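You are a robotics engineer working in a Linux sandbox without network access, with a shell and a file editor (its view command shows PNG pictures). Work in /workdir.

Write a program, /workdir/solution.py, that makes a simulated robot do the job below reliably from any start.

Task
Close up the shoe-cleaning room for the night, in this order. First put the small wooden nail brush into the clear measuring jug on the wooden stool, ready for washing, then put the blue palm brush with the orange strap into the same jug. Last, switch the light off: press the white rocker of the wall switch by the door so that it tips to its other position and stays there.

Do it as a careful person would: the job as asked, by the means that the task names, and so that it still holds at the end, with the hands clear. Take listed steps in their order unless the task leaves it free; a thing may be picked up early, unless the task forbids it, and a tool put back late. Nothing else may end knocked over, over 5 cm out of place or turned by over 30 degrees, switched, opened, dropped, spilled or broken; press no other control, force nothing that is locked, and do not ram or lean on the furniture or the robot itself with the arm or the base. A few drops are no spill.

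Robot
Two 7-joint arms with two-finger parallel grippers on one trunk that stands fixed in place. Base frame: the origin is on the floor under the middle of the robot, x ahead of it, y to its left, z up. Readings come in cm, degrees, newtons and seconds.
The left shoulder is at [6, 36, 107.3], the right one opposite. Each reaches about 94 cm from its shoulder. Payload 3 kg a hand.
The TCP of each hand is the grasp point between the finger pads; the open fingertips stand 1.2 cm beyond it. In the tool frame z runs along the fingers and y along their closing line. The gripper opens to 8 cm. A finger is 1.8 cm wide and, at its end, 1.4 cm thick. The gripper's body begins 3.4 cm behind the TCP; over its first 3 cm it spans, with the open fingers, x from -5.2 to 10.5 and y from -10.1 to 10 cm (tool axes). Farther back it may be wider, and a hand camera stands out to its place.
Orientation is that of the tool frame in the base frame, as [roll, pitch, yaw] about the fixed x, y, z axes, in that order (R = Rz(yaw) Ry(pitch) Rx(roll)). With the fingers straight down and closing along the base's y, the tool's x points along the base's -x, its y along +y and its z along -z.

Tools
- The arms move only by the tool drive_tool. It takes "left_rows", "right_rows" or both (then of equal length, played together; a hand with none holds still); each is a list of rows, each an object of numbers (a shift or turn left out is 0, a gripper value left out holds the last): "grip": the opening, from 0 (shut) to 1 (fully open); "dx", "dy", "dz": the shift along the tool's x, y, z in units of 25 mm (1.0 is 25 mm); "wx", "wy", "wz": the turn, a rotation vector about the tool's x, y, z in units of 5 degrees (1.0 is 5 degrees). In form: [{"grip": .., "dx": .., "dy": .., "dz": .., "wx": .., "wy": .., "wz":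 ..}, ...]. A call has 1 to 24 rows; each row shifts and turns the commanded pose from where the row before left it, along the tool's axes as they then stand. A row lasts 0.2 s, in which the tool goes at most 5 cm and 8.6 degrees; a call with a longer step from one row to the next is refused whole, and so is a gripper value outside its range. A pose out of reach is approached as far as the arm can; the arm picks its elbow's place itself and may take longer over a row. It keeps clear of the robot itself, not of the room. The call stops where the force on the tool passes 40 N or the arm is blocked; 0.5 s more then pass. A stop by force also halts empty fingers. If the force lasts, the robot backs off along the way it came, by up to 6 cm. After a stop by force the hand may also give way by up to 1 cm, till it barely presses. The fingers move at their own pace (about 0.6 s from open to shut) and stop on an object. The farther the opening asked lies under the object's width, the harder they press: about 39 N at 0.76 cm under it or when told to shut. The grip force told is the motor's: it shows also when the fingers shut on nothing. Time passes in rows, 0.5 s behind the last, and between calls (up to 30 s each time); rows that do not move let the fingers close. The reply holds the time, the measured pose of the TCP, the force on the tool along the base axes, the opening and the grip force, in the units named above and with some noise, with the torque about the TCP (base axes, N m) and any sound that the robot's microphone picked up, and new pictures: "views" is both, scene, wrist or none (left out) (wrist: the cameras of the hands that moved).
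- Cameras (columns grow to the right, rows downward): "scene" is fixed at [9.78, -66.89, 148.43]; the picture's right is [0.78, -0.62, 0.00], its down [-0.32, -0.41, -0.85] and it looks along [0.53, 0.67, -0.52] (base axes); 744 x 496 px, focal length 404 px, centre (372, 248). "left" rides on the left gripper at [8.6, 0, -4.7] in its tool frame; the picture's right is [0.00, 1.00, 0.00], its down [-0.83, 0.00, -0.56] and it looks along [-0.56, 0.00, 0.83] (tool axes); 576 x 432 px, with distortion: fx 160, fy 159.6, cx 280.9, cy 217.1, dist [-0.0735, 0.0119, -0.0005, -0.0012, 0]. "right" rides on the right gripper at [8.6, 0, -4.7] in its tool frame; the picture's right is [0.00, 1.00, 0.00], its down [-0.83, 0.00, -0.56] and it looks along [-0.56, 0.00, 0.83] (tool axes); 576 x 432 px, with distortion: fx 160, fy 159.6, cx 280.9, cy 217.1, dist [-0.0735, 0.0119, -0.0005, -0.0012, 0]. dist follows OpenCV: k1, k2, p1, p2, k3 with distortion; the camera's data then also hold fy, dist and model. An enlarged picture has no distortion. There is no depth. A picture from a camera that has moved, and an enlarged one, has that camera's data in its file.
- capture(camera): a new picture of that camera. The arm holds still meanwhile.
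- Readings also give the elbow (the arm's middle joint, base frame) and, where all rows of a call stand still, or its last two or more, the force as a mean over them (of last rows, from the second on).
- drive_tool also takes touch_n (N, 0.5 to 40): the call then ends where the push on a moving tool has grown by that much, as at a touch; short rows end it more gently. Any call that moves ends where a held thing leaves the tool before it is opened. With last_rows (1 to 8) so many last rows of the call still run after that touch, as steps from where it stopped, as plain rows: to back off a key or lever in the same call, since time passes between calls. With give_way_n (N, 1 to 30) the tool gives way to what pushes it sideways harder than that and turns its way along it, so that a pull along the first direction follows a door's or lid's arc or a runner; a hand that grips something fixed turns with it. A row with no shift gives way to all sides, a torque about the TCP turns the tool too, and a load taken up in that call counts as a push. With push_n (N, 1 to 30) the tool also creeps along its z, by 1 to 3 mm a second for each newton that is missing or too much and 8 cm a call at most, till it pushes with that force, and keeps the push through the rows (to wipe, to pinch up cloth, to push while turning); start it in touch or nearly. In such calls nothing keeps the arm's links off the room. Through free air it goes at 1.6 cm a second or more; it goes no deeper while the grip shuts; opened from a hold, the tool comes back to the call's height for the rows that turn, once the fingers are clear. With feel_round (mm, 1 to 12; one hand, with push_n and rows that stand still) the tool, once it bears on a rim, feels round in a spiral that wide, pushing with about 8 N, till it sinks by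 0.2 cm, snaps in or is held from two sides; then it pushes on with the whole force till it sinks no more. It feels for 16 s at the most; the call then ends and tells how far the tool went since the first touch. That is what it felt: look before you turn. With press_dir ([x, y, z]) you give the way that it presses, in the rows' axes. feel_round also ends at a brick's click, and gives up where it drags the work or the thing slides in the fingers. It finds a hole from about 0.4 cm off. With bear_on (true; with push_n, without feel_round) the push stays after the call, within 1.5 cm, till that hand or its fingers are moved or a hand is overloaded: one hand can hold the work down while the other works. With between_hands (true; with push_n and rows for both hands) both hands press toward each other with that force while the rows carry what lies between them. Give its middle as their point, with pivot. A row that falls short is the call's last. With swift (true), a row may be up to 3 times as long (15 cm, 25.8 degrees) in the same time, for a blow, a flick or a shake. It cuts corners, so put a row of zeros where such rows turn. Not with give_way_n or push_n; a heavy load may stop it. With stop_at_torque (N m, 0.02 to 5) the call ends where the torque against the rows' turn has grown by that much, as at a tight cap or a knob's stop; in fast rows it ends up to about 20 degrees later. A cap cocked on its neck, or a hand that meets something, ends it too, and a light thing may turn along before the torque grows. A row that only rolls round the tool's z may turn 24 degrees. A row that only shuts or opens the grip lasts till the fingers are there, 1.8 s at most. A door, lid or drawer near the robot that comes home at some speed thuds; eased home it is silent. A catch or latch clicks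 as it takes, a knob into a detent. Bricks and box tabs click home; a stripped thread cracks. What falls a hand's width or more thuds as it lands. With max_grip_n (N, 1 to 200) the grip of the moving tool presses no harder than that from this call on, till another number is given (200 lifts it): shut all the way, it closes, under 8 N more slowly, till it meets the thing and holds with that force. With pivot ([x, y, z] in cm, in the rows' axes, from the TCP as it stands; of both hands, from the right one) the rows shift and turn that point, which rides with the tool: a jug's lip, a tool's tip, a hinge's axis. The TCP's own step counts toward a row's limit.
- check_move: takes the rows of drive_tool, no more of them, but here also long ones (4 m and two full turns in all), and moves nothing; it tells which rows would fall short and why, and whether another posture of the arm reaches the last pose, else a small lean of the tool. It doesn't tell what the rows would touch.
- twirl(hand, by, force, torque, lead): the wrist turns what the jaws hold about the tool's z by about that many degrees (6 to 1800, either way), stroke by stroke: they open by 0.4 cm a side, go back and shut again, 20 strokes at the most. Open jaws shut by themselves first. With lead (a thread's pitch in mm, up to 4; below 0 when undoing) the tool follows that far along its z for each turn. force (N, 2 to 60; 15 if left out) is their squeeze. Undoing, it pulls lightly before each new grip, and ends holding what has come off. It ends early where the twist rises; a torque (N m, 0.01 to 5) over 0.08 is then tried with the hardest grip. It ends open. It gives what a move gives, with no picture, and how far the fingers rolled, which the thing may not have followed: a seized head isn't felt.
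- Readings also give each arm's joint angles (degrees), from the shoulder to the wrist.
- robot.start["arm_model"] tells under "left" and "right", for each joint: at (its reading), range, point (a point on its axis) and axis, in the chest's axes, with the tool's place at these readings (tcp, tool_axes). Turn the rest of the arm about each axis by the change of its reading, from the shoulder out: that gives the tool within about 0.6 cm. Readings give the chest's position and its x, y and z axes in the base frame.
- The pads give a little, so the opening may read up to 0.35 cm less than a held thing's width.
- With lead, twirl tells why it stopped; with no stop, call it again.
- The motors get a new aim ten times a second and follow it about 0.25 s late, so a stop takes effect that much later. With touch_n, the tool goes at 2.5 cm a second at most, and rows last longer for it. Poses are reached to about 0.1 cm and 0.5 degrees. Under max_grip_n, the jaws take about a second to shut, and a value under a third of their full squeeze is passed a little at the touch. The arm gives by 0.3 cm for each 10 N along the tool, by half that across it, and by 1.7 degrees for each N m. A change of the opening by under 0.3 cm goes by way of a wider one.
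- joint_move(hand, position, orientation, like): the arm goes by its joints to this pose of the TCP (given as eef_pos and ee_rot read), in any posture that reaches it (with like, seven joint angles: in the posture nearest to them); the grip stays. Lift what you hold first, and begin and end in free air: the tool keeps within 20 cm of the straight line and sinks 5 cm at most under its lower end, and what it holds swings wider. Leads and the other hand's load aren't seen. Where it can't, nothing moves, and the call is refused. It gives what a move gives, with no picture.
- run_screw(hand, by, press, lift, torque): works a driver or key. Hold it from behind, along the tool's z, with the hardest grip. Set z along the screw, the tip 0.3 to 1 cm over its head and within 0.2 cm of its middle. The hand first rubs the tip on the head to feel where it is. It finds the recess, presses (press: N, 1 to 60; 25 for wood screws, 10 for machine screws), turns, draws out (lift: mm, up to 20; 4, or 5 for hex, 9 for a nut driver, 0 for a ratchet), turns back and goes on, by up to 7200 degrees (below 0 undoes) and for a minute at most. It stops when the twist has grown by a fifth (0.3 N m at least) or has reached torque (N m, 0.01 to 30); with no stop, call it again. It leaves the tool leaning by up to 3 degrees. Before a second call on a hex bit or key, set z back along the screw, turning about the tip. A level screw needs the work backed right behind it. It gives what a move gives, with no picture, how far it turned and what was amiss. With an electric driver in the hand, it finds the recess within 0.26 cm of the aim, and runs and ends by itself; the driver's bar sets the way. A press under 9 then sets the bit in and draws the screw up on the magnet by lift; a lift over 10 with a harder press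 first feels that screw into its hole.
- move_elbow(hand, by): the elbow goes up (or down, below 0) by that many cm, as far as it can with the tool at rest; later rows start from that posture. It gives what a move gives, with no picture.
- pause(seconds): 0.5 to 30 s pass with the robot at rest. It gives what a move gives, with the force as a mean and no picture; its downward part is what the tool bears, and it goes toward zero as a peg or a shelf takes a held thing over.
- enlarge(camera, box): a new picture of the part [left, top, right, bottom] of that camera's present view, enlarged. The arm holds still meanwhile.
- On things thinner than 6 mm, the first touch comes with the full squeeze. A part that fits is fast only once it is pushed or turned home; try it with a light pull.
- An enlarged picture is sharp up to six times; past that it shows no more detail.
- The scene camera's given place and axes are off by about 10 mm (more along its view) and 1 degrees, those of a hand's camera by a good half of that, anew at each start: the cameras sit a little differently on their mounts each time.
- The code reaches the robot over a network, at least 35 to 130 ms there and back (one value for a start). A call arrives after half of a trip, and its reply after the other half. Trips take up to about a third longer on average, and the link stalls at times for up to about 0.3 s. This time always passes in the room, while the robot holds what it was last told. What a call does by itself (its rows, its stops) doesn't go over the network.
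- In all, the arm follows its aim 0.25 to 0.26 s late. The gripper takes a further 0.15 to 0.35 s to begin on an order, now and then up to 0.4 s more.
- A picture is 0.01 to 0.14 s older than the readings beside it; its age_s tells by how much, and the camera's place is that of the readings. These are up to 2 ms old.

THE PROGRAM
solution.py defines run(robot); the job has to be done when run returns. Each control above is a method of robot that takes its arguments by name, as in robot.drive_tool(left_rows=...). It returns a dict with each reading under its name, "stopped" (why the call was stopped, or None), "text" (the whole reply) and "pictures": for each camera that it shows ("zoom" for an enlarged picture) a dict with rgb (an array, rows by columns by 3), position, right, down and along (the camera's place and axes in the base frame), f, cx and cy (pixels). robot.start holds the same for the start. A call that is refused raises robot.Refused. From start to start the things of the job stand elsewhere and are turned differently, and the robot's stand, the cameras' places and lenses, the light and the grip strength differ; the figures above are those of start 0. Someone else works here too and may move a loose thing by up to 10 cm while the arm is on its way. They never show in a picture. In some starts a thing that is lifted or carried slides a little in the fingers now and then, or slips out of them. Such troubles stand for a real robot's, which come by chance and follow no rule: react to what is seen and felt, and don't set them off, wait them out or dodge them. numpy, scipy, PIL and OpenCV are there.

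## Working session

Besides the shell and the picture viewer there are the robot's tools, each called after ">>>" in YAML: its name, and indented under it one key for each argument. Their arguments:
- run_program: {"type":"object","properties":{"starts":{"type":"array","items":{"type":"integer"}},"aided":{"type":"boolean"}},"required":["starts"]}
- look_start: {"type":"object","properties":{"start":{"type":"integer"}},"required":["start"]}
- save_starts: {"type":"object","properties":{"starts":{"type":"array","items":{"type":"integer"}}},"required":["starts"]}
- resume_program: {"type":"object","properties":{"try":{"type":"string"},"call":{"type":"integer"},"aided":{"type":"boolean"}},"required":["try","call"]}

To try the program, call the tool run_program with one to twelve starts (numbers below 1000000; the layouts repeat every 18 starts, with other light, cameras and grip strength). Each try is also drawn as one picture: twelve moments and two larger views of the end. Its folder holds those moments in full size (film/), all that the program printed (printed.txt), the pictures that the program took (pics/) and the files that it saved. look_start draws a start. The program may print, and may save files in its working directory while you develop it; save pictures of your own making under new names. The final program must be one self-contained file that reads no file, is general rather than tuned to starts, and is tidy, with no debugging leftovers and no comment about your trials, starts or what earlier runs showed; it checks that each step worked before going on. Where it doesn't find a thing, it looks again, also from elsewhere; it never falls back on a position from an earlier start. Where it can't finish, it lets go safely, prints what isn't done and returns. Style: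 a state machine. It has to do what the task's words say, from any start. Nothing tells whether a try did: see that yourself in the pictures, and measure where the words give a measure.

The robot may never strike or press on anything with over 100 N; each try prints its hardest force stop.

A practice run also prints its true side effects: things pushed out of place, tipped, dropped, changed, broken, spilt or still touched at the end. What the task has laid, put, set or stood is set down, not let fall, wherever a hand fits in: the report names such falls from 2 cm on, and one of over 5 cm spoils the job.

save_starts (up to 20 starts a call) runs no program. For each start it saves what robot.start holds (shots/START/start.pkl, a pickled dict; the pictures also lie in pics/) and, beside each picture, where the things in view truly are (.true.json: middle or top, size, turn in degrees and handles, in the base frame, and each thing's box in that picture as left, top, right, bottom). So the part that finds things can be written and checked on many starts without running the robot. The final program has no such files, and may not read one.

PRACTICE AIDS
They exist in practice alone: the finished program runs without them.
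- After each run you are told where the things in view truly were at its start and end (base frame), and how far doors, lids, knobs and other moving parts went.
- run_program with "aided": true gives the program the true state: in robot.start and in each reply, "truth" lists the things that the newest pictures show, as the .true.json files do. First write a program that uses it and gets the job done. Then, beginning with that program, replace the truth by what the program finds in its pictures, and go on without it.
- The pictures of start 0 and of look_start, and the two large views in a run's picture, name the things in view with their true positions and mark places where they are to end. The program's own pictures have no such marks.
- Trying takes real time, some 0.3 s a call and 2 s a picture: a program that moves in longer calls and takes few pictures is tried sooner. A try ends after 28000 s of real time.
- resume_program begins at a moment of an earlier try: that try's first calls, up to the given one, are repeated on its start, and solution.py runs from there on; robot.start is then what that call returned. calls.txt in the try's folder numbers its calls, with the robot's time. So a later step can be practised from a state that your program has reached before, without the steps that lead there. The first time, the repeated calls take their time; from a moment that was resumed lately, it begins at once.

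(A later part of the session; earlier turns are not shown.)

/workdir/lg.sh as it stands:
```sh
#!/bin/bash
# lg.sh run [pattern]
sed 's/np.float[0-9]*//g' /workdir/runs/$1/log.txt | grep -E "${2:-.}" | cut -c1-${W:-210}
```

```bash
cd /workdir; W=220 ./lg.sh 024_start59 'cpu|EXP|!|TROUBLE|brush \[|jug \[' | head -150; cat runs/024_start59/printed.txt
```

```text
[93s c12]    ! joint_move left [  3. -35.   5. 144.   3.  70.   7.] 2.5
[106s c19]    ! joint_move right [  3. -35.   6. 144.   3.  70.   7.] 1.4000000000000057
[107s c19] survey cpu 3.2 right [41.94, -29.86, 112.1] [-180.0, -0.1, -180.0] w 4.27 q [  3 -35   6 144   3  70   7] aimerr [0. 0. 0.]
[118s c27] locate_switch cpu 0.8 right [62.83, -32.82, 125.41] [179.8, 45.1, -179.8] w 4.27 q [-13 -20  15 130   7  24  -2] aimerr [ 0.08 -0.07 -0.09]
[122s c37] take_stock cpu 1.0 right [42.15, -30.13, 111.86] [180.0, 0.1, 179.9] w 4.27 q [-11 -36  17 144  11  71   0] aimerr [ 0.15 -0.13 -0.14]
[122s c37]      jug [[0.55, 0.41, 0.48]]
[122s c37]      jug [58.87  1.38] err [-0.01  0.  ] -0.1 tilt 0
[122s c37]      nail brush [50.5  -0.13 51.98] up 0.03 err [-0.7  -0.23] 1.2 true z 51.7 77
[122s c37]      palm brush [28.18 -1.71 51.84] up 1.0 err [-0.02 -0.01] -0.7 true z 51.4 0
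[122s c37] approach cpu 0.7 right [42.15, -30.13, 111.86] [180.0, 0.1, 179.9] w 4.27 q [-11 -36  17 144  11  71   0] aimerr [ 0.15 -0.13 -0.14]
[122s c37]      jug [58.87  1.38] err [-0.01  0.  ] -0.1 tilt 0
[122s c37]      nail brush [50.5  -0.13 51.98] up 0.03 err [-0.7  -0.23] 1.2 true z 51.7 77
[122s c37]      palm brush [28.18 -1.71 51.84] up 1.0 err [-0.02 -0.01] -0.7 true z 51.4 0
[149s c49]    ! wipe [53.56, -9.94, 54.74] [-0.1, -0.6, 1.9]
[154s c50]    ! wipe [54.08, -12.18, 52.52] [-0.4, -0.1, 0.3]
[156s c51] push_clear cpu 3.5 left [52.58, -7.33, 57.49] [179.9, 30.1, -163.9] w 8.0 q [ 73  76 -28  93 -16   8  98] aimerr [-0.02 -0.03  0.05]
[156s c51]      jug [[0.52, 0.37, 0.1], [0.52, 0.36, 0.11]]
[156s c51]      jug [58.87  1.38] err [-0.01  0.  ] -0.1 tilt 0
[156s c51]      nail brush [50.42 -0.23 51.95] up 0.07 err [-0.98  0.07] 3.5 true z 51.7 77
[156s c51]      palm brush [28.18 -1.71 51.84] up 1.0 err [-0.02 -0.01] -0.7 true z 51.4 0
[163s c62] take_stock cpu 1.2 left [42.02, 29.91, 112.04] [-179.8, -0.1, -179.8] w 8.0 q [ 17 -35  -7 144  -4  70  13] aimerr [ 0.02 -0.09  0.04]
[163s c62]      jug [[0.55, 0.4, 0.49], [0.54, 0.4, 0.49]]
[163s c62]      jug [58.82  1.38] err [-0.06  0.  ] -0.1 tilt 0
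[163s c62]      nail brush [50.76 -0.47 51.99] up 0.03 err [-0.64 -0.17] 1.4 true z 51.7 77
[163s c62]      palm brush [28.18 -1.72 51.84] up 1.0 err [-0.02 -0.02] -0.4 true z 51.4 0
[163s c62] approach cpu 0.7 left [42.02, 29.91, 112.04] [-179.8, -0.1, -179.8] w 8.0 q [ 17 -35  -7 144  -4  70  13] aimerr [ 0.02 -0.09  0.04]
[163s c62]      jug [58.82  1.38] err [-0.06  0.  ] -0.1 tilt 0
[163s c62]      nail brush [50.76 -0.47 51.99] up 0.03 err [-0.64 -0.17] 1.4 true z 51.7 77
[163s c62]      palm brush [28.18 -1.72 51.84] up 1.0 err [-0.02 -0.02] -0.4 true z 51.4 0
[190s c74]    ! wipe [54.46, -9.87, 54.88] [-0.4, 0.3, 0.8]
[194s c75]    ! wipe [54.98, -12.1, 52.77] [-0.1, 0.0, -0.1]
[196s c76] push_clear cpu 3.6 left [53.7, -7.18, 57.5] [-179.8, 30.0, -150.5] w 8.0 q [ 72  77 -28  88  -8  18 102] aimerr [-0.07  0.06  0.04]
[196s c76]      jug [[0.52, 0.35, 0.09], [0.51, 0.35, 0.1]]
[196s c76]      jug [58.82  1.38] err [-0.06  0.  ] -0.8 tilt 0
[196s c76]      nail brush [50.73 -0.57 51.95] up 0.07 err [-0.77  0.33] 0.0 true z 51.8 90
[196s c76]      palm brush [28.18 -1.72 51.84] up 1.0 err [-0.02 -0.02] -0.4 true z 51.4 0
[203s c79]    ! joint_move left [  3. -35.   5. 144.   3.  70.   6.] 1.4000000000000057
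[204s c88] take_stock cpu 1.1 left [41.97, 30.05, 111.95] [-179.8, -0.3, -179.9] w 8.0 q [  3 -35   5 144   3  70   6] aimerr [0. 0. 0.]
[204s c88]      jug [[0.54, 0.4, 0.5], [0.53, 0.4, 0.5]]
[204s c88]      jug [58.82  1.38] err [-0.06  0.  ] -0.1 tilt 0
[204s c88]      nail brush [50.74 -1.15 51.94] up -0.0 err [-0.76 -0.25] 0.4 true z 51.8 90
[204s c88]      palm brush [28.19 -1.7  51.85] up 1.0 err [-0.01 -0.  ] -0.8 true z 51.4 0
[204s c88] approach cpu 0.6 left [41.97, 30.05, 111.95] [-179.8, -0.3, -179.9] w 8.0 q [  3 -35   5 144   3  70   6] aimerr [0. 0. 0.]
[204s c88]      jug [58.82  1.38] err [-0.06  0.  ] -0.1 tilt 0
[204s c88]      nail brush [50.74 -1.15 51.94] up -0.0 err [-0.76 -0.25] 0.4 true z 51.8 90
[204s c88]      palm brush [28.19 -1.7  51.85] up 1.0 err [-0.01 -0.  ] -0.8 true z 51.4 0
[231s c100]    ! wipe [53.66, -11.18, 55.18] [1.3, 0.2, 2.6]
[235s c101]    ! wipe [54.28, -13.2, 53.56] [0.2, -1.0, 0.1]
[237s c102] push_clear cpu 3.5 left [52.75, -8.36, 57.36] [-179.8, 30.1, -164.5] w 8.0 q [ 71  76 -27  91 -20   9 100] aimerr [ 0.   -0.01 -0.06]
[237s c102]      jug [[0.5, 0.35, 0.1], [0.51, 0.35, 0.1]]
[237s c102]      jug [58.82  1.33] err [-0.06 -0.05] -0.8 tilt 0
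[237s c102]      nail brush [50.71 -1.19 51.92] up 0.01 err [-0.69 -0.29] -0.3 true z 51.8 90
[237s c102]      palm brush [28.19 -1.7  51.85] up 1.0 err [-0.01 -0.  ] -0.8 true z 51.4 0
[244s c113] take_stock cpu 1.1 left [42.04, 29.94, 111.98] [-179.6, 0.1, -179.9] w 8.0 q [ 15 -35  -5 145  -3  70  12] aimerr [ 0.04 -0.06 -0.02]
[244s c113]      jug [[0.52, 0.41, 0.49], [0.52, 0.41, 0.49]]
[244s c113]      jug [58.82  1.38] err [-0.06  0.  ] -0.1 tilt 0
[244s c113]      nail brush [50.73 -1.13 51.94] up -0.01 err [-0.67 -0.23] -0.3 true z 51.8 90
[244s c113]      palm brush [28.19 -1.72 51.84] up 1.0 err [-0.01 -0.02] -0.4 true z 51.4 0
[244s c113] approach cpu 0.7 left [42.04, 29.94, 111.98] [-179.6, 0.1, -179.9] w 8.0 q [ 15 -35  -5 145  -3  70  12] aimerr [ 0.04 -0.06 -0.02]
[244s c113]      jug [58.82  1.38] err [-0.06  0.  ] -0.1 tilt 0
[244s c113]      nail brush [50.73 -1.13 51.94] up -0.01 err [-0.67 -0.23] -0.3 true z 51.8 90
[244s c113]      palm brush [28.19 -1.72 51.84] up 1.0 err [-0.01 -0.02] -0.4 true z 51.4 0
[270s c125]    ! wipe [53.45, -11.12, 54.96] [-0.4, -0.4, 0.7]
[275s c126]    ! wipe [53.97, -13.18, 52.68] [-0.4, -0.7, 0.5]
[277s c127] push_clear cpu 3.3 left [52.87, -8.39, 57.43] [-179.7, 29.9, -164.6] w 8.0 q [ 71  76 -27  91 -20   9 100] aimerr [ 0.1  -0.07  0.02]
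[277s c127]      jug [[0.51, 0.35, 0.09], [0.48, 0.36, 0.1]]
[277s c127]      jug [58.87  1.33] err [-0.01 -0.05] -0.1 tilt 0
[277s c127]      nail brush [50.68 -1.21 51.88] up 0.0 err [-0.82 -0.01] 1.0 true z 51.8 90
[277s c127]      palm brush [28.19 -1.72 51.84] up 1.0 err [-0.01 -0.02] -0.4 true z 51.4 0
[284s c138] take_stock cpu 1.4 left [42.06, 30.22, 111.91] [-179.6, 0.1, 179.8] w 8.0 q [ 15 -35  -5 145  -3  70  11] aimerr [ 0.06  0.22 -0.09]
[284s c138]      jug [[0.53, 0.42, 0.49], [0.53, 0.42, 0.49]]
[284s c138]      jug [58.82  1.38] err [-0.06  0.  ] -0.1 tilt 0
[284s c138]      nail brush [50.84 -1.43 51.92] up -0.0 err [-0.66 -0.23] 0.3 true z 51.8 90
[284s c138]      palm brush [28.19 -1.72 51.84] up 1.0 err [-0.01 -0.02] -0.2 true z 51.4 0
[284s c138] approach cpu 0.7 left [42.06, 30.22, 111.91] [-179.6, 0.1, 179.8] w 8.0 q [ 15 -35  -5 145  -3  70  11] aimerr [ 0.06  0.22 -0.09]
[284s c138]      jug [58.82  1.38] err [-0.06  0.  ] -0.1 tilt 0
[284s c138]      nail brush [50.84 -1.43 51.92] up -0.0 err [-0.66 -0.23] 0.3 true z 51.8 90
[284s c138]      palm brush [28.19 -1.72 51.84] up 1.0 err [-0.01 -0.02] -0.2 true z 51.4 0
[310s c150]    ! wipe [53.56, -11.51, 55.14] [0.4, -0.5, 2.8]
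[315s c151]    ! wipe [54.16, -13.6, 53.47] [0.7, -0.1, -0.4]
[317s c152] push_clear cpu 3.6 left [52.8, -8.59, 57.48] [179.9, 30.1, -164.8] w 8.0 q [ 71  76 -27  91 -19  10  99] aimerr [-0.03  0.04  0.09]
[317s c152]      jug [[0.51, 0.34, 0.1], [0.5, 0.34, 0.11]]
[317s c152]      jug [58.82  1.38] err [-0.06  0.  ] -0.1 tilt 0
[317s c152]      nail brush [50.77 -1.44 51.89] up 0.01 err [-0.73 -0.24] 0.4 true z 51.8 90
[317s c152]      palm brush [28.19 -1.72 51.84] up 1.0 err [-0.01 -0.02] -0.2 true z 51.4 0
[323s c163] take_stock cpu 1.1 left [42.05, 30.13, 112.11] [-180.0, 0.1, -180.0] w 8.0 q [ 16 -35  -6 144  -4  70  13] aimerr [0.05 0.13 0.11]
[323s c163]      jug [[0.53, 0.42, 0.49], [0.53, 0.42, 0.49]]
[323s c163]      jug [58.82  1.38] err [-0.06  0.  ] -0.1 tilt 0
[323s c163]      nail brush [50.85 -1.4  51.93] up -0.0 err [-0.65 -0.2 ] 0.4 true z 51.8 90
[323s c163]      palm brush [28.19 -1.71 51.83] up 1.0 err [-0.01 -0.01] -0.5 true z 51.4 0
[323s c163] approach cpu 0.6 left [42.05, 30.13, 112.11] [-180.0, 0.1, -180.0] w 8.0 q [ 16 -35  -6 144  -4  70  13] aimerr [0.05 0.13 0.11]
[323s c163]      jug [58.82  1.38] err [-0.06  0.  ] -0.1 tilt 0
[323s c163]      nail brush [50.85 -1.4  51.93] up -0.0 err [-0.65 -0.2 ] 0.4 true z 51.8 90
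[323s c163]      palm brush [28.19 -1.71 51.83] up 1.0 err [-0.01 -0.01] -0.5 true z 51.4 0
[350s c175]    ! wipe [53.54, -11.42, 55.04] [-1.4, 0.7, -1.2]
[354s c176]    ! wipe [54.09, -13.5, 52.83] [1.1, 0.0, -0.3]
[357s c177] push_clear cpu 3.7 left [52.85, -8.63, 57.38] [-180.0, 29.9, -164.4] w 8.0 q [ 71  76 -27  90 -20  10 100] aimerr [ 0.   -0.03 -0.02]
[357s c177]      jug [[0.5, 0.35, 0.09], [0.5, 0.33, 0.1]]
[357s c177]      jug [58.87  1.38] err [-0.01  0.  ] -0.1 tilt 0
[357s c177]      nail brush [50.78 -1.43 51.9 ] up 0.0 err [-0.72 -0.13] -0.7 true z 51.8 90
[357s c177]      palm brush [28.19 -1.71 51.83] up 1.0 err [-0.01 -0.01] -0.5 true z 51.4 0
[363s c188] take_stock cpu 1.4 left [41.56, 30.04, 111.77] [-179.5, 0.1, -179.8] w 8.0 q [ 15 -36  -5 146  -2  70  12] aimerr [-0.44  0.04 -0.23]
[363s c188]      jug [[0.54, 0.41, 0.49], [0.54, 0.41, 0.48]]
[363s c188]      jug [58.82  1.38] err [-0.06  0.  ] -0.1 tilt 0
[363s c188]      nail brush [50.79 -1.48 51.97] up -0.01 err [-0.71 -0.18] 0.3 true z 51.8 90
[363s c188]      palm brush [28.2  -1.69 51.82] up 1.0 err [0.   0.01] -0.4 true z 51.4 0
[363s c188] approach cpu 0.6 left [41.56, 30.04, 111.77] [-179.5, 0.1, -179.8] w 8.0 q [ 15 -36  -5 146  -2  70  12] aimerr [-0.44  0.04 -0.23]
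[363s c188]      jug [58.82  1.38] err [-0.06  0.  ] -0.1 tilt 0
[363s c188]      nail brush [50.79 -1.48 51.97] up -0.01 err [-0.71 -0.18] 0.3 true z 51.8 90
[363s c188]      palm brush [28.2  -1.69 51.82] up 1.0 err [0.   0.01] -0.4 true z 51.4 0
[390s c200]    ! wipe [53.68, -11.47, 55.23] [0.2, 0.1, 3.7]
[394s c201]    ! wipe [54.35, -13.5, 53.5] [0.3, 0.3, 0.6]
[396s c202] push_clear cpu 3.6 left [52.92, -8.72, 57.5] [-179.7, 29.9, -163.5] w 8.0 q [ 71  76 -27  90 -18  11 100] aimerr [ 0.01 -0.08  0.06]
[396s c202]      jug [[0.51, 0.34, 0.09], [0.51, 0.34, 0.09]]
[396s c202]      jug [58.87  1.33] err [-0.01 -0.05] -0.1 tilt 0
[396s c202]      nail brush [50.72 -1.52 51.91] up 0.0 err [-0.68 -0.32] 0.2 true z 51.8 90
[396s c202]      palm brush [28.2  -1.69 51.82] up 1.0 err [0.   0.01] -0.4 true z 51.4 0
[403s c213] take_stock cpu 1.1 left [42.26, 29.93, 112.21] [-179.7, -0.2, 179.9] w 8.0 q [ 18 -34  -7 144  -4  71  13] aimerr [ 0.26 -0.07  0.21]
[403s c213]      jug [[0.53, 0.44, 0.5], [0.53, 0.44, 0.5]]
[403s c213]      jug [58.82  1.38] err [-0.06  0.  ] -0.1 tilt 0
[403s c213]      nail brush [50.74 -1.48 51.94] up -0.0 err [-0.66 -0.28] 0.4 true z 51.8 90
[403s c213]      palm brush [28.19 -1.72 51.84] up 1.0 err [-0.01 -0.02] -0.3 true z 51.4 0
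[403s c213] approach cpu 0.6 left [42.26, 29.93, 112.21] [-179.7, -0.2, 179.9] w 8.0 q [ 18 -34  -7 144  -4  71  13] aimerr [ 0.26 -0.07  0.21]
[403s c213]      jug [58.82  1.38] err [-0.06  0.  ] -0.1 tilt 0
[403s c213]      nail brush [50.74 -1.48 51.94] up -0.0 err [-0.66 -0.28] 0.4 true z 51.8 90
[403s c213]      palm brush [28.19 -1.72 51.84] up 1.0 err [-0.01 -0.02] -0.3 true z 51.4 0
[429s c225]    ! wipe [53.62, -11.41, 54.93] [0.3, -1.1, 0.7]
[433s c226]    ! wipe [54.29, -13.5, 52.63] [0.0, -0.2, -0.4]
[436s c227] push_clear cpu 3.4 left [52.8, -8.64, 57.43] [-179.7, 30.0, -163.5] w 8.0 q [ 71  76 -27  90 -20  10 101] aimerr [-0.07 -0.   -0.  ]
[436s c227]      jug [[0.5, 0.35, 0.11], [0.51, 0.35, 0.11]]
[436s c227]      jug [58.82  1.33] err [-0.06 -0.05] -0.8 tilt 0
[436s c227]      nail brush [50.69 -1.48 51.89] up 0.0 err [-0.81 -0.18] 0.6 true z 51.8 90
[436s c227]      palm brush [28.19 -1.72 51.84] up 1.0 err [-0.01 -0.02] -0.3 true z 51.4 0
[442s c238] take_stock cpu 1.1 left [41.75, 30.31, 111.89] [-179.5, -0.1, -179.8] w 8.0 q [ 15 -36  -5 145  -3  70  12] aimerr [-0.25  0.31 -0.11]
[442s c238]      jug [[0.53, 0.4, 0.49], [0.53, 0.4, 0.49]]
[442s c238]      jug [58.82  1.38] err [-0.06  0.  ] -0.1 tilt 0
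[442s c238]      nail brush [50.75 -1.54 51.95] up -0.0 err [-0.75 -0.24] 0.3 true z 51.8 90
[442s c238]      palm brush [28.17 -1.72 51.85] up 1.0 err [-0.03 -0.02] -0.4 true z 51.4 0
[442s c238] approach cpu 0.6 left [41.75, 30.31, 111.89] [-179.5, -0.1, -179.8] w 8.0 q [ 15 -36  -5 145  -3  70  12] aimerr [-0.25  0.31 -0.11]
[442s c238]      jug [58.82  1.38] err [-0.06  0.  ] -0.1 tilt 0
[442s c238]      nail brush [50.75 -1.54 51.95] up -0.0 err [-0.75 -0.24] 0.3 true z 51.8 90
[442s c238]      palm brush [28.17 -1.72 51.85] up 1.0 err [-0.03 -0.02] -0.4 true z 51.4 0
[468s c250]    ! wipe [53.69, -11.3, 55.21] [-0.1, -0.7, -0.7]
[472s c251]    ! wipe [54.35, -13.38, 52.94] [-0.8, 0.3, 0.4]
[475s c252] push_clear cpu 3.3 left [52.86, -8.8, 57.44] [-179.9, 30.1, -163.8] w 8.0 q [ 72  77 -27  90 -18  11  99] aimerr [-0.   -0.1   0.01]
[475s c252]      jug [[0.52, 0.34, 0.09], [0.51, 0.35, 0.1]]
[475s c252]      jug [58.87  1.38] err [-0.01  0.  ] -0.1 tilt 0
[475s c252]      nail brush [50.71 -1.57 51.89] up 0.01 err [-0.89  0.13] 1.5 true z 51.8 90
[475s c252]      palm brush [28.17 -1.72 51.85] up 1.0 err [-0.03 -0.02] -0.4 true z 51.4 0
[481s c263] take_stock cpu 1.2 left [41.89, 29.85, 112.13] [-179.8, 0.2, 179.9] w 8.0 q [ 19 -35  -8 145  -5  70  14] aimerr [-0.11 -0.15  0.13]
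Done: both brushes are in the jug and the light is off.
```

View /workdir/runs/024_start59/film.png

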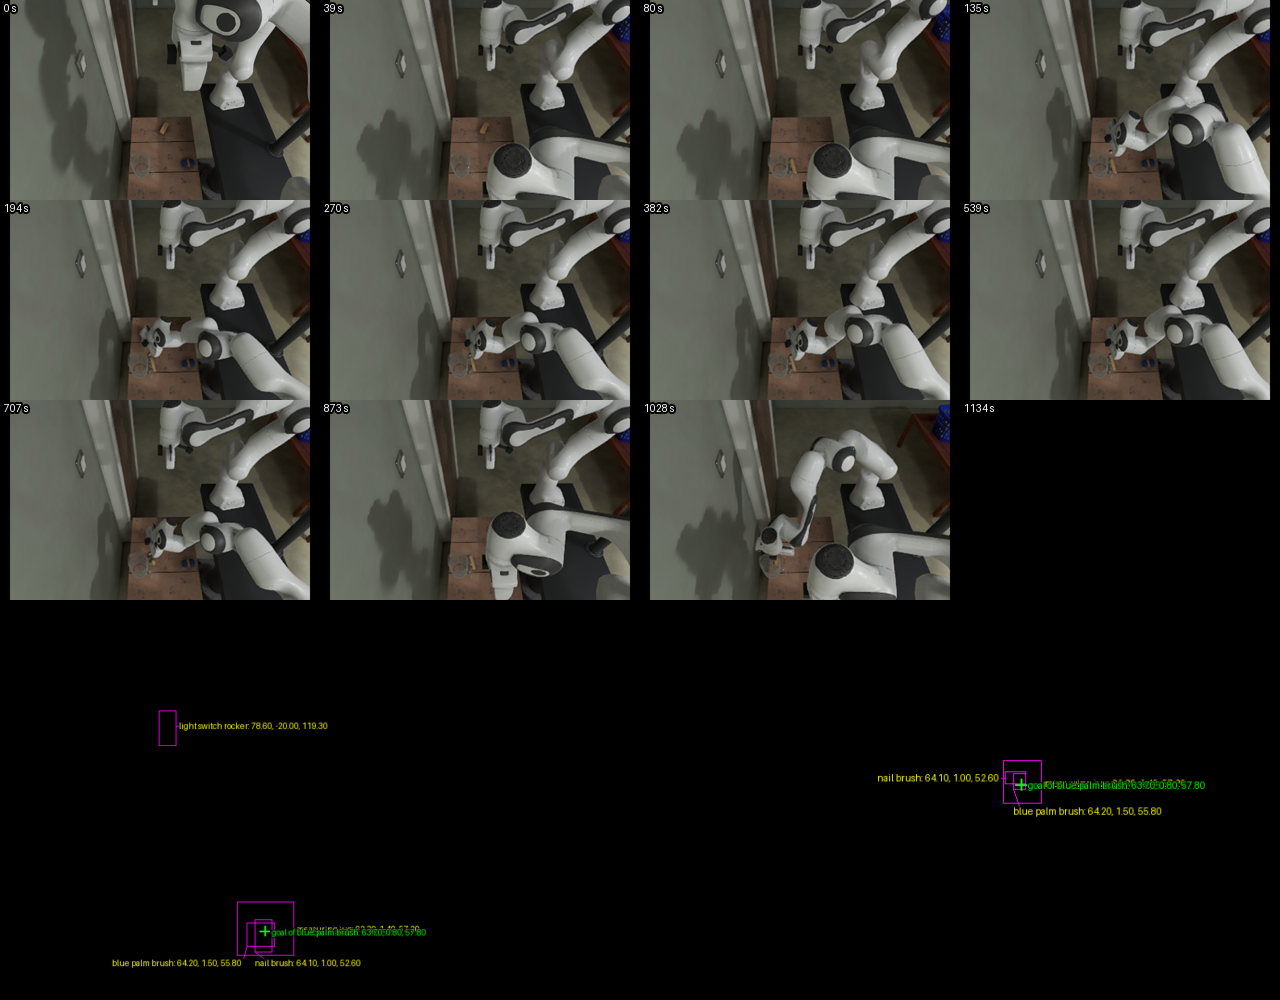

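```bash
cd /workdir; W=200 ./lg.sh 024_start59 'cpu|EXP|!|TROUBLE|nail brush \[|jug \[[0-9]' | awk '{t=substr($1,2)+0; if (t>480) print}' | grep -v 'approach' | awk '!seen[$3 $4 $5 $6 $7]++' | head -90
```

```text
[481s c263] take_stock cpu 1.2 left [41.89, 29.85, 112.13] [-179.8, 0.2, 179.9] w 8.0 q [ 19 -35  -8 145  -5  70  14] aimerr [-0.11 -0.15  0.13]
[481s c263]      jug [58.82  1.38] err [-0.06  0.  ] -0.1 tilt 0
[481s c263]      nail brush [50.93 -1.89 51.95] up -0.01 err [-0.67 -0.19] 0.0 true z 51.8 90
[508s c275]    ! wipe [53.57, -12.0, 55.26] [0.7, 0.6, 3.4]
[512s c276]    ! wipe [54.16, -13.98, 53.38] [0.7, 0.2, -0.1]
[514s c277] push_clear cpu 3.5 left [52.88, -9.14, 57.38] [-179.9, 30.0, -165.1] w 8.0 q [ 71  77 -27  89 -19  10  99] aimerr [-0.01 -0.04 -0.04]
[514s c277]      nail brush [50.87 -1.94 51.9 ] up 0.0 err [-0.73 -0.24] 1.0 true z 51.8 90
[521s c288] take_stock cpu 1.2 left [42.13, 30.07, 111.99] [-179.8, 0.2, 179.8] w 8.0 q [ 17 -35  -7 145  -4  70  13] aimerr [ 0.13  0.07 -0.01]
[521s c288]      nail brush [50.92 -1.9  51.98] up -0.01 err [-0.68 -0.2 ] 0.7 true z 51.8 90
[547s c300]    ! wipe [53.72, -11.81, 54.62] [-0.8, 0.3, 0.8]
[551s c301]    ! wipe [54.22, -13.9, 52.28] [0.2, -0.3, -0.5]
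[554s c302] push_clear cpu 3.5 left [52.81, -9.19, 57.62] [-179.7, 30.0, -165.0] w 8.0 q [ 71  76 -27  90 -20  10 100] aimerr [-0.02 -0.07  0.17]
[554s c302]      jug [58.87  1.33] err [-0.01 -0.05] -0.1 tilt 0
[554s c302]      nail brush [50.88 -1.94 51.9 ] up 0.0 err [-0.82 -0.14] 0.9 true z 51.8 90
[561s c313] take_stock cpu 1.1 left [42.2, 29.85, 112.1] [-179.7, -0.3, -179.9] w 8.0 q [ 16 -34  -5 144  -3  71  12] aimerr [ 0.2  -0.15  0.1 ]
[561s c313]      jug [58.82  1.33] err [-0.06 -0.05] -0.1 tilt 0
[561s c313]      nail brush [51.02 -2.07 51.97] up -0.01 err [-0.68 -0.27] -0.3 true z 51.8 90
[588s c325]    ! wipe [53.52, -12.06, 55.21] [0.5, -0.2, 1.9]
[592s c326]    ! wipe [54.01, -14.14, 53.52] [0.8, 0.4, -0.5]
[595s c327] push_clear cpu 3.2 left [52.84, -9.4, 57.38] [179.8, 30.2, -166.5] w 8.0 q [ 71  77 -27  89 -20  10  99] aimerr [ 0.04 -0.08 -0.06]
[595s c327]      nail brush [50.97 -2.08 51.91] up 0.0 err [-0.83 -0.28] 1.1 true z 51.8 90
[601s c338] take_stock cpu 1.0 left [41.9, 30.0, 112.12] [-179.9, 0.2, 180.0] w 8.0 q [ 17 -35  -6 145  -4  70  13] aimerr [-0.1   0.    0.12]
[601s c338]      nail brush [51.06 -2.05 51.97] up -0.01 err [-0.74 -0.25] 0.1 true z 51.8 90
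[627s c350]    ! wipe [53.66, -12.07, 54.95] [-0.5, 0.1, 0.6]
[631s c351]    ! wipe [54.12, -14.21, 52.67] [0.6, -0.3, -1.0]
[634s c352] push_clear cpu 3.0 left [52.66, -9.38, 57.47] [-179.5, 30.0, -166.7] w 8.0 q [ 71  77 -27  90 -21   9 100] aimerr [-0.11 -0.06  0.03]
[634s c352]      jug [58.87  1.38] err [-0.01  0.  ] -0.1 tilt 0
[634s c352]      nail brush [50.98 -2.06 51.92] up 0.0 err [-0.82 -0.16] -0.3 true z 51.8 90
[640s c363] take_stock cpu 1.2 left [41.92, 30.18, 111.94] [-179.6, 0.1, 179.9] w 8.0 q [ 15 -35  -5 145  -3  70  12] aimerr [-0.08  0.18 -0.06]
[640s c363]      nail brush [51.04 -2.15 51.95] up -0.0 err [-0.76 -0.25] -0.4 true z 51.8 90
[667s c375]    ! wipe [53.43, -12.3, 55.23] [0.3, 0.3, 3.3]
[671s c376]    ! wipe [53.98, -14.31, 53.51] [-0.4, 0.1, -0.7]
[674s c377] push_clear cpu 3.8 left [52.85, -9.48, 57.45] [179.9, 30.2, -166.5] w 8.0 q [ 70  76 -26  89 -24  11 102] aimerr [ 0.03 -0.07  0.03]
[674s c377]      nail brush [51.   -2.18 51.91] up 0.01 err [-0.7  -0.28] -0.1 true z 51.8 90
[680s c388] take_stock cpu 1.2 left [42.16, 29.92, 112.16] [-179.9, 0.1, 179.8] w 8.0 q [ 13 -35  -3 144  -2  70  11] aimerr [ 0.16 -0.08  0.16]
[680s c388]      nail brush [51.04 -2.14 51.96] up -0.01 err [-0.66 -0.24] -0.0 true z 51.8 90
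[707s c400]    ! wipe [53.37, -12.04, 55.34] [-0.3, 1.0, 3.2]
[711s c401]    ! wipe [53.98, -14.35, 53.08] [0.3, 0.1, 0.3]
[714s c402] push_clear cpu 3.8 left [52.78, -9.51, 57.41] [-179.6, 30.0, -165.7] w 8.0 q [ 70  77 -26  89 -21  10 100] aimerr [-0.08 -0.13 -0.02]
[714s c402]      nail brush [50.97 -2.14 51.92] up -0.0 err [-0.83 -0.24] 0.3 true z 51.8 90
[720s c413] take_stock cpu 1.0 left [41.64, 30.22, 111.8] [-179.4, 0.2, -179.7] w 8.0 q [ 14 -36  -5 146  -2  70  12] aimerr [-0.36  0.22 -0.2 ]
[720s c413]      nail brush [51.06 -2.14 51.93] up -0.0 err [-0.74 -0.24] 0.2 true z 51.8 90
[746s c425]    ! wipe [53.75, -12.13, 54.34] [-0.6, -0.1, -0.6]
[749s c426] push_clear cpu 3.3 left [52.92, -9.44, 57.48] [-179.8, 30.0, -166.0] w 8.0 q [ 69  76 -26  89 -24  10 102] aimerr [ 0.01 -0.07  0.07]
[749s c426]      nail brush [51.01 -2.14 51.89] up 0.01 err [-0.79 -0.24] 0.5 true z 51.8 90
[755s c437] take_stock cpu 1.2 left [42.15, 30.32, 111.83] [-179.7, 0.0, 179.9] w 8.0 q [ 12 -35  -3 145  -2  70  10] aimerr [ 0.15  0.32 -0.17]
[755s c437]      nail brush [51.09 -2.12 51.97] up -0.01 err [-0.71 -0.22] 0.2 true z 51.8 90
[782s c449]    ! wipe [53.71, -12.2, 55.18] [-0.5, -0.7, 2.9]
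[786s c450]    ! wipe [54.26, -14.28, 53.4] [-0.6, 0.1, 0.0]
[789s c451] push_clear cpu 3.4 left [52.97, -9.41, 57.53] [-179.8, 30.0, -165.8] w 8.0 q [ 70  76 -26  89 -22  10 101] aimerr [ 0.03 -0.05  0.09]
[789s c451]      nail brush [51.   -2.15 51.89] up 0.0 err [-0.7  -0.35] 0.3 true z 51.8 90
[795s c462] take_stock cpu 1.1 left [42.0, 30.03, 112.17] [-179.8, 0.2, 179.8] w 8.0 q [ 14 -35  -4 144  -2  70  11] aimerr [0.   0.03 0.17]
[795s c462]      nail brush [51.04 -2.06 51.94] up -0.01 err [-0.66 -0.26] 0.4 true z 51.8 90
[821s c474]    ! wipe [53.49, -12.09, 54.73] [-0.6, -1.3, -0.2]
[826s c475]    ! wipe [54.04, -14.22, 52.44] [-0.1, 0.3, -0.7]
[828s c476] push_clear cpu 3.1 left [52.96, -9.32, 57.41] [-180.0, 29.9, -165.8] w 8.0 q [ 70  77 -26  89 -22  10 100] aimerr [ 0.04 -0.03 -0.  ]
[828s c476]      nail brush [50.98 -2.11 51.87] up 0.0 err [-0.82 -0.01] -0.2 true z 51.8 90
[834s c487] take_stock cpu 1.1 left [42.21, 29.95, 112.16] [-179.7, -0.3, 179.8] w 8.0 q [ 14 -34  -4 144  -2  71  11] aimerr [ 0.21 -0.05  0.16]
[834s c487]      nail brush [51.1  -2.38 51.92] up -0.01 err [-0.7  -0.28] -0.6 true z 51.8 90
[861s c499]    ! wipe [53.85, -12.39, 54.77] [0.1, 0.0, 0.2]
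[865s c500]    ! wipe [54.41, -14.41, 52.47] [0.1, -0.2, 0.9]
[868s c501] push_clear cpu 3.5 left [52.97, -9.66, 57.44] [-179.9, 30.0, -165.7] w 8.0 q [ 70  77 -26  88 -22  11 101] aimerr [-0.01 -0.05  0.03]
[868s c501]      nail brush [51.06 -2.36 51.89] up 0.0 err [-0.74 -0.06] 0.2 true z 51.8 90
[874s c512]      nail brush [51.14 -2.55 52.  ] up -0.01 err [-0.66 -0.25] -0.2 true z 51.8 90
[900s c524]    ! wipe [53.86, -12.58, 55.26] [-0.3, -0.5, 2.7]
[904s c525]    ! wipe [54.39, -14.69, 53.64] [-0.5, -1.1, -0.1]
[907s c526] push_clear cpu 3.5 left [53.12, -9.83, 57.43] [-179.9, 29.9, -165.3] w 8.0 q [ 69  76 -25  88 -24  12 102] aimerr [ 0.05 -0.07 -0.04]
[907s c526]      nail brush [51.09 -2.57 51.92] up -0.0 err [-0.71 -0.27] 1.0 true z 51.8 90
[913s c537] take_stock cpu 1.4 left [42.33, 29.97, 112.08] [-179.9, -0.2, 179.9] w 8.0 q [ 14 -34  -4 144  -2  70  11] aimerr [ 0.33 -0.03  0.08]
[913s c537]      nail brush [51.14 -2.47 52.01] up -0.01 err [-0.66 -0.17] 0.6 true z 51.8 90
[941s c549]    ! wipe [53.81, -12.38, 54.51] [-0.7, 0.5, 0.0]
[946s c550]    ! wipe [54.42, -14.54, 52.17] [-0.1, 0.4, -0.2]
[949s c551] push_clear cpu 3.6 left [53.0, -9.82, 57.47] [-179.8, 30.2, -165.7] w 8.0 q [ 70  77 -26  88 -22  11 100] aimerr [-0.04 -0.12 -0.01]
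[949s c551]      jug [58.77  1.33] err [-0.11 -0.05] -0.8 tilt 0
[949s c551]      nail brush [51.08 -2.53 51.92] up 0.0 err [-0.82  0.07] 0.7 true z 51.8 90
[955s c562] take_stock cpu 1.1 left [41.97, 30.16, 111.89] [-179.6, -0.1, -180.0] w 8.0 q [ 14 -35  -4 145  -2  70  11] aimerr [-0.03  0.16 -0.11]
[955s c562]      nail brush [51.22 -2.74 51.98] up -0.01 err [-0.68 -0.14] -0.2 true z 51.8 90
[981s c574]    ! wipe [53.9, -12.77, 54.77] [-0.6, -0.3, 2.1]
[986s c575]    ! wipe [54.39, -14.86, 53.1] [-0.3, 0.0, 0.1]
[988s c576] push_clear cpu 3.3 left [53.12, -9.97, 57.52] [179.9, 30.1, -166.0] w 8.0 q [ 70  77 -26  88 -22  12 100] aimerr [0.1  0.02 0.06]
[988s c576]      nail brush [51.17 -2.77 51.91] up 0.0 err [-1.03  0.43] 2.1 true z 51.8 90
[994s c587] take_stock cpu 1.2 left [41.98, 30.09, 112.22] [-179.7, 0.2, -179.9] w 8.0 q [ 15 -35  -5 145  -2  70  12] aimerr [-0.02  0.09  0.22]
[994s c587]      nail brush [51.52 -3.39 51.99] up -0.01 err [-0.68 -0.19] -0.4 true z 51.8 90
[1017s c605] close_in cpu 3.3 right [52.87, -5.78, 52.02] [179.7, 30.0, -98.3] w 6.27 q [ -6  85  25 100 -38  -9 -48] aimerr [-0.06  0.24 -0.05]
[1017s c605]      nail brush [51.58 -3.47 51.84] up -0.02 err [-0.62 -0.27] -0.3 true z 51.8 90
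[1021s c607] pick_up cpu 0.2 right [50.46, -6.56, 55.02] [-179.7, 30.0, -98.0] w 3.37 q [ -4  78  21 110 -37 -15 -45] aimerr [ 0.03 -0.04 -0.05]
[1021s c607]      jug [58.87  1.33] err [-4.7  -0.16] -14.1 tilt 0
[1026s c609] carry cpu 0.1 right [59.37, -0.64, 73.14] [-179.7, -9.7, -99.9] w 3.37 q [ 20  51  16  96 -29  45 -27] aimerr [-0.11 -0.02 -0.06]
[1026s c618] take_aim cpu 1.7 right [59.37, -0.64, 73.14] [-179.7, -9.7, -99.9] w 3.37 q [ 20  51  16  96 -29  45 -27] aimerr [-0.11 -0.02 -0.06]
[1026s c618]      jug [63.54  1.37] err [-0.03 -0.12] -0.0 tilt 0
```

```bash
cd /workdir; grep -n "" runs/024_start59/log.txt | awk -F'[][]' '{t=$2+0; if (t>=994 && t<=1030) print}' | cut -c1-230; cat src/30_jug.py | head -60
```

```text
470:[994s c587] take_stock cpu 1.2 left [41.98, 30.09, 112.22] [-179.7, 0.2, -179.9] w 8.0 q [ 15 -35  -5 145  -2  70  12] aimerr [-0.02  0.09  0.22]
471:[994s c587]      jug [[0.53, 0.41, 0.49], [0.53, 0.42, 0.49]]
472:[994s c587]      find nail brush 0.0 1.28 1.0 [51.5 -3.4 52. ] 0.01 0.0
473:[994s c587]      side [np.float64(1.0), np.float64(0.01)]
474:[994s c587]      find palm brush 0.0 1.21 1.0 [28.2 -1.7 51.9] 1.0 0.0
475:[994s c587]      jug [58.82  1.38] err [-0.06  0.  ] -0.1 tilt 0
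476:[994s c587]      nail brush [51.52 -3.39 51.99] up -0.01 err [-0.68 -0.19] -0.4 true z 51.8 90
477:[994s c587]      palm brush [28.17 -1.74 51.88] up 1.0 err [-0.03 -0.04] -0.5 true z 51.4 0
478:[1004s c591] approach cpu 0.9 right [52.79, -5.85, 69.1] [179.8, 30.0, -98.3] w 6.27 q [-12  58  31 124 -37  -6 -41] aimerr [-0.07  0.09  0.03]
479:[1004s c591]      grasp cost 14.0 [52.86 -5.94 52.07] tilt 30
480:[1004s c591]      check right every row is in reach
481:[1004s c591]      check right every row is in reach
482:[1004s c591]      jug [58.82  1.38] err [-0.06  0.  ] -0.1 tilt 0
483:[1004s c591]      nail brush [51.52 -3.39 51.99] up -0.01 err [-0.68 -0.19] -0.4 true z 51.8 90
484:[1004s c591]      palm brush [28.17 -1.74 51.88] up 1.0 err [-0.03 -0.04] -0.5 true z 51.4 0
485:[1017s c605] close_in cpu 3.3 right [52.87, -5.78, 52.02] [179.7, 30.0, -98.3] w 6.27 q [ -6  85  25 100 -38  -9 -48] aimerr [-0.06  0.24 -0.05]
486:[1017s c605]      jug [[0.5, 0.45, 0.36], [0.49, 0.46, 0.35]]
487:[1017s c605]      refind nail brush 1.0 [0.09 0.02]
488:[1017s c605]      jug [[0.48, 0.4, 0.18], [0.46, 0.4, 0.18]]
489:[1017s c605]      refind nail brush 1.0 [0.1  0.02]
490:[1017s c605]      jug [58.87  1.33] err [-0.01 -0.05] -0.1 tilt 0
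491:[1017s c605]      nail brush [51.58 -3.47 51.84] up -0.02 err [-0.62 -0.27] -0.3 true z 51.8 90
492:[1017s c605]      palm brush [28.17 -1.74 51.88] up 1.0 err [-0.03 -0.04] -0.5 true z 51.4 0
493:[1021s c607]        inhand [-2.38  0.07  1.63] tilt 91 yaw -98.0 rot [-179.7, 30.0, -98.0] w 3.37 g 21.3
494:[1021s c607] pick_up cpu 0.2 right [50.46, -6.56, 55.02] [-179.7, 30.0, -98.0] w 3.37 q [ -4  78  21 110 -37 -15 -45] aimerr [ 0.03 -0.04 -0.05]
495:[1021s c607]      jug [58.87  1.33] err [-4.7  -0.16] -14.1 tilt 0
496:[1021s c607]      palm brush [28.17 -1.74 51.88] up 1.0 err [-0.03 -0.04] -0.5 true z 51.4 0
497:[1021s c607]      held [-1.91  1.7   1.36] pitch -29 at [49.11 -4.01 54.79] true [50.8, -3.7, 54.8] 91
498:[1026s c609]        inhand [-2.38  0.03  1.66] tilt 90 yaw -100.0 rot [-179.7, -9.7, -99.9] w 3.37 g 21.1
499:[1026s c609] carry cpu 0.1 right [59.37, -0.64, 73.14] [-179.7, -9.7, -99.9] w 3.37 q [ 20  51  16  96 -29  45 -27] aimerr [-0.11 -0.02 -0.06]
500:[1026s c609]      release cost -1.4 [59.48 -0.62 66.28]
501:[1026s c609]      check right every row is in reach
502:[1026s c609]      jug [58.87  1.33] err [-4.7  -0.16] -14.1 tilt 0
503:[1026s c609]      palm brush [28.17 -1.74 51.88] up 1.0 err [-0.03 -0.04] -0.5 true z 51.4 0
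504:[1026s c609]      held [-1.91  1.7   1.36] pitch -29 at [57.99  1.27 71.47] true [59.7, 1.4, 71.1] 90
505:[1026s c618] take_aim cpu 1.7 right [59.37, -0.64, 73.14] [-179.7, -9.7, -99.9] w 3.37 q [ 20  51  16  96 -29  45 -27] aimerr [-0.11 -0.02 -0.06]
506:[1026s c618]      jug [[0.01, 0.1, 0.02], [0.4, 0.35, 0.36]]
507:[1026s c618]      jug [[0.02, 0.07, 0.02], [0.42, 0.42, 0.34]]
508:[1026s c618]      held nail brush 1.0 [0.89 0.32]
509:[1026s c618]      jug [63.54  1.37] err [-0.03 -0.12] -0.0 tilt 0
510:[1026s c618]      palm brush [28.17 -1.74 51.88] up 1.0 err [-0.03 -0.04] -0.5 true z 51.4 0
511:[1026s c618]      held [-2.23  0.92  1.09] pitch -23 at [58.82  1.5  71.69] true [59.7, 1.4, 71.2] 90
# ---------------------------------------------------------------- the jug
# Its frame stands under the middle of its base, with x toward the handle.

JUG_HEIGHT, JUG_FOOT, JUG_RIM, JUG_SPOUT, JUG_WALL = 14.5, 5.0, 6.0, 1.15, 0.3
HANDLE_LINE = np.array([[6.0, 13.0], [8.4, 13.0], [9.3, 12.5], [9.55, 11.3], [9.55, 3.0]])
HANDLE_HALF_WIDTH, HANDLE_HALF_THICKNESS = 1.05, 0.55
HANDLE_BOX = ((6.0, -1.1, -100.0), (10.2, 1.1, 13.7))
JUG_STAGES = ((0.3, 2.0, 0.33, np.pi), (0.15, 0.6, 0.15, 0.25), (0.08, 0.2, 0.05, 0.06))  # blur, span, step, swing


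def jug_radius(height, bearing=None):
    """The outer radius at a height; with a bearing from the handle, the spout counts too."""
    radius = JUG_FOOT + (JUG_RIM - JUG_FOOT) * np.clip(height / JUG_HEIGHT, 0, 1)
    if bearing is None:
        return radius
    off_spout = np.abs(bearing % (2 * np.pi) - np.pi)
    return radius + JUG_SPOUT * np.exp(-(off_spout / 0.3) ** 2) * np.clip((height - 11.0) / 3.5, 0, 1)


def jug_ring(height, count, radius=None):
    bearing = np.linspace(0, 2 * np.pi, count, endpoint=False)
    radius = jug_radius(height, bearing) if radius is None else radius
    return np.stack([radius * np.cos(bearing), radius * np.sin(bearing), np.full(count, height)], axis=1)


def handle_points():
    steps = [np.linspace(a, b, int(np.linalg.norm(b - a) / 0.6) + 1, endpoint=False)
             for a, b in zip(HANDLE_LINE, HANDLE_LINE[1:])]
    return np.insert(np.concatenate(steps), 1, 0.0, axis=1)


def jug_poses(places, stool):
    """Poses from rows of x, y and the handle's bearing."""
    places = np.asarray(places, float)
    position = np.concatenate([places[..., :2], np.full_like(places[..., :1], stool.height)], axis=-1)
    return make_pose(position, turn("z", places[..., 2]))


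def jug_distance(points, jug, from_above=True):
    """Signed distance from points to the jug and its handle. From above, all under its rim counts too."""
    local = (points - jug[:3, 3]) @ jug[:3, :3]
    x, y, z = np.moveaxis(local, -1, 0)
    radius = jug_radius(JUG_HEIGHT if from_above else z, np.arctan2(y, x))
    body = corner_distance(np.hypot(x, y) - radius, z - JUG_HEIGHT)
    return np.minimum(body, box_distance(local, *HANDLE_BOX))


def mouth_distance(points):
    """Signed distance to the jug's wall from points of its own frame that lie in it or over it."""
    x, y, z = np.moveaxis(points, -1, 0)
    return corner_distance(jug_radius(z) - JUG_WALL - np.hypot(x, y), z - JUG_HEIGHT)


class JugEvidence:
    """What one view tells of the jug, whose clear plastic dulls the red of the stool behind it."""

    def __init__(self, view, stool):
        self.view = view
        self.eye = view.pose()[:3, 3]
        self.stool = stool
```

```bash
cd /workdir; for d in runs/01[89]_* runs/022_*; do echo -n "$d: "; grep -E 'jug \[ ?[0-9]' $d/log.txt | sed -E 's/.*jug \[([^]]*)\] err \[([^]]*)\].*/\1|\2/' | awk -F'|' '{split($1,a," "); split($2,e," "); x=a[1]-e[1]; y=a[2]-e[2]; if (NR==1 || (x-px)^2+(y-py)^2>0.25) printf("(%.1f %.1f) ", x, y); px=x; py=y}'; echo; done; W=200 ./lg.sh 022_start59 'cpu|EXP|!|TROUBLE|nail brush \[|jug \[[0-9]' | head -40
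```

```text
runs/018_start36: (67.8 -14.3) 
runs/018_start37: (67.4 -15.0) (67.0 -14.6) 
runs/018_start38: (64.5 -2.8) 
runs/018_start39: (72.9 -1.4) 
runs/018_start40: (55.6 9.4) 
runs/018_start41: (57.7 1.2) 
runs/018_start42: (34.9 1.5) 
runs/018_start43: (74.5 8.0) 
runs/018_start44: (63.5 0.8) 
runs/019_start45: (49.0 14.8) 
runs/019_start46: (50.4 20.9) 
runs/019_start47: (47.6 1.4) 
runs/019_start48: (43.7 9.2) 
runs/019_start49: (42.3 0.5) 
runs/019_start50: (56.7 11.9) 
runs/019_start51: (51.6 18.0) 
runs/019_start52: (69.9 5.3) 
runs/019_start53: (50.6 -0.4) 
runs/022_start54: (67.8 -14.3) (65.0 -18.7) (65.7 -18.4) 
runs/022_start56: (64.5 -2.8) (63.8 -2.8) (65.6 -2.4) 
runs/022_start57: (72.9 -1.4) 
runs/022_start58: (55.6 9.4) 
runs/022_start59: (57.7 1.2) (58.9 1.4) 
runs/022_start60: (34.9 1.5) (34.0 2.7) (33.7 1.9) 
runs/022_start61: (74.5 8.1) 
runs/022_start70: (69.9 5.2) 
[24s c17] survey cpu 2.9 right [42.03, -29.96, 112.01] [179.9, -0.1, -179.9] w 8.0 q [ 17 -35  -7 144  -4  70  13] aimerr [0.03 0.04 0.01]
[35s c25] locate_switch cpu 0.8 right [60.98, -32.94, 125.71] [180.0, 45.1, -179.7] w 8.0 q [  2 -23   1 133  -4  25   6] aimerr [-0.02  0.06 -0.04]
[39s c35] take_stock cpu 0.8 right [42.0, -29.97, 112.02] [-179.8, 0.0, -180.0] w 8.0 q [  5 -35   4 144   2  70   8] aimerr [0.   0.03 0.02]
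[39s c35]      jug [57.67  1.1 ] err [-0.03 -0.1 ] -1.1 tilt 0
[39s c35]      nail brush [ 42.52 -27.05  52.58] up 1.0 err [ 0.02 -0.05] 0.2 true z 51.7 0
[46s c39] approach cpu 0.7 right [42.43, -27.0, 68.78] [179.8, 0.0, -116.7] w 6.69 q [ 13  35  -1 151  -9  -6 -42] aimerr [-0.09  0.05  0.07]
[46s c39]      jug [57.67  1.1 ] err [-0.03 -0.1 ] -1.1 tilt 0
[46s c39]      nail brush [ 42.52 -27.05  52.58] up 1.0 err [ 0.02 -0.05] 0.2 true z 51.7 0
[58s c53] close_in cpu 2.9 right [42.51, -27.06, 52.36] [179.8, 0.0, -116.7] w 6.69 q [ 15  67  -2 130  -8 -17 -42] aimerr [-0.02  0.01 -0.01]
[58s c53]      jug [57.67  1.1 ] err [-0.03 -0.1 ] -1.1 tilt 0
[58s c53]      nail brush [ 42.53 -27.07  52.47] up 1.0 err [ 0.03 -0.07] 0.4 true z 51.7 0
[61s c55] pick_up cpu 0.2 right [42.52, -27.2, 55.36] [179.8, 0.0, -116.7] w 3.58 q [ 15  61  -2 135  -8 -16 -42] aimerr [-0.01 -0.13 -0.01]
[61s c55]      jug [57.67  1.1 ] err [-0.03 -0.1 ] -1.1 tilt 0
[61s c56] EXP drop nail brush [41.12 -0.32 67.51] 16.613020025790718 -0.6354252086513661 -0.03954048889987638
[67s c58]    ! drive_tool None thud {'right': ([41.15, -0.35, 70.8], 4.28)}
[74s c69] take_stock cpu 1.3 right [42.09, -30.04, 111.95] [179.8, -0.2, -179.9] w 4.28 q [ 16 -35  -6 144  -3  70  12] aimerr [ 0.09 -0.04 -0.05]
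[74s c69]      jug [58.87  1.35] err [-0.01 -0.03] -0.1 tilt 0
[74s c69]      nail brush [50.56 -0.13 51.97] up 0.03 err [-0.64 -0.23] 1.1 true z 51.7 77
[74s c69] approach cpu 0.8 right [42.09, -30.04, 111.95] [179.8, -0.2, -179.9] w 4.28 q [ 16 -35  -6 144  -3  70  12] aimerr [ 0.09 -0.04 -0.05]
[74s c69]      jug [58.87  1.35] err [-0.01 -0.03] -0.1 tilt 0
[74s c69]      nail brush [50.56 -0.13 51.97] up 0.03 err [-0.64 -0.23] 1.1 true z 51.7 77
[74s c69]   TROUBLE Trouble('there is no way to get at the nail brush')
[74s c69] push_clear cpu 2.3 right [42.09, -30.04, 111.95] [179.8, -0.2, -179.9] w 4.28 q [ 16 -35  -6 144  -3  70  12] aimerr [ 0.09 -0.04 -0.05]
[74s c69]      jug [58.87  1.35] err [-0.01 -0.03] -0.1 tilt 0
[74s c69]      nail brush [50.56 -0.13 51.97] up 0.03 err [-0.64 -0.23] 1.1 true z 51.7 77
[80s c70] recover cpu 0.0 right [42.07, -29.99, 111.98] [179.9, -0.2, -179.8] w 4.28 q [ 16 -35  -6 144  -3  70  12] aimerr [ 0.07  0.01 -0.02]
[80s c70]      jug [58.87  1.35] err [-0.01 -0.03] -0.1 tilt 0
[80s c70]      nail brush [50.56 -0.13 51.97] up 0.03 err [-0.64 -0.23] 1.1 true z 51.7 77
[80s c79] take_stock cpu 1.2 right [42.07, -29.99, 111.98] [179.9, -0.2, -179.8] w 4.28 q [ 16 -35  -6 144  -3  70  12] aimerr [ 0.07  0.01 -0.02]
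[80s c79]      jug [58.87  1.35] err [-0.01 -0.03] -0.1 tilt 0
[80s c79]      nail brush [50.53 -0.12 51.97] up 0.03 err [-0.67 -0.22] 0.9 true z 51.7 77
[80s c79] approach cpu 0.6 right [42.07, -29.99, 111.98] [179.9, -0.2, -179.8] w 4.28 q [ 16 -35  -6 144  -3  70  12] aimerr [ 0.07  0.01 -0.02]
[80s c79]      jug [58.87  1.35] err [-0.01 -0.03] -0.1 tilt 0
[80s c79]      nail brush [50.53 -0.12 51.97] up 0.03 err [-0.67 -0.22] 0.9 true z 51.7 77
[80s c79]   TROUBLE Trouble('there is no way to get at the nail brush')
[80s c79] push_clear cpu 2.3 right [42.07, -29.99, 111.98] [179.9, -0.2, -179.8] w 4.28 q [ 16 -35  -6 144  -3  70  12] aimerr [ 0.07  0.01 -0.02]
[80s c79]      jug [58.87  1.35] err [-0.01 -0.03] -0.1 tilt 0
[80s c79]      nail brush [50.53 -0.12 51.97] up 0.03 err [-0.67 -0.22] 0.9 true z 51.7 77
[85s c80] recover cpu 0.0 right [42.07, -29.99, 111.98] [179.9, -0.2, -179.8] w 4.28 q [ 16 -35  -6 144  -3  70  12] aimerr [ 0.07  0.01 -0.02]
[85s c80]      jug [58.87  1.35] err [-0.01 -0.03] -0.1 tilt 0
```

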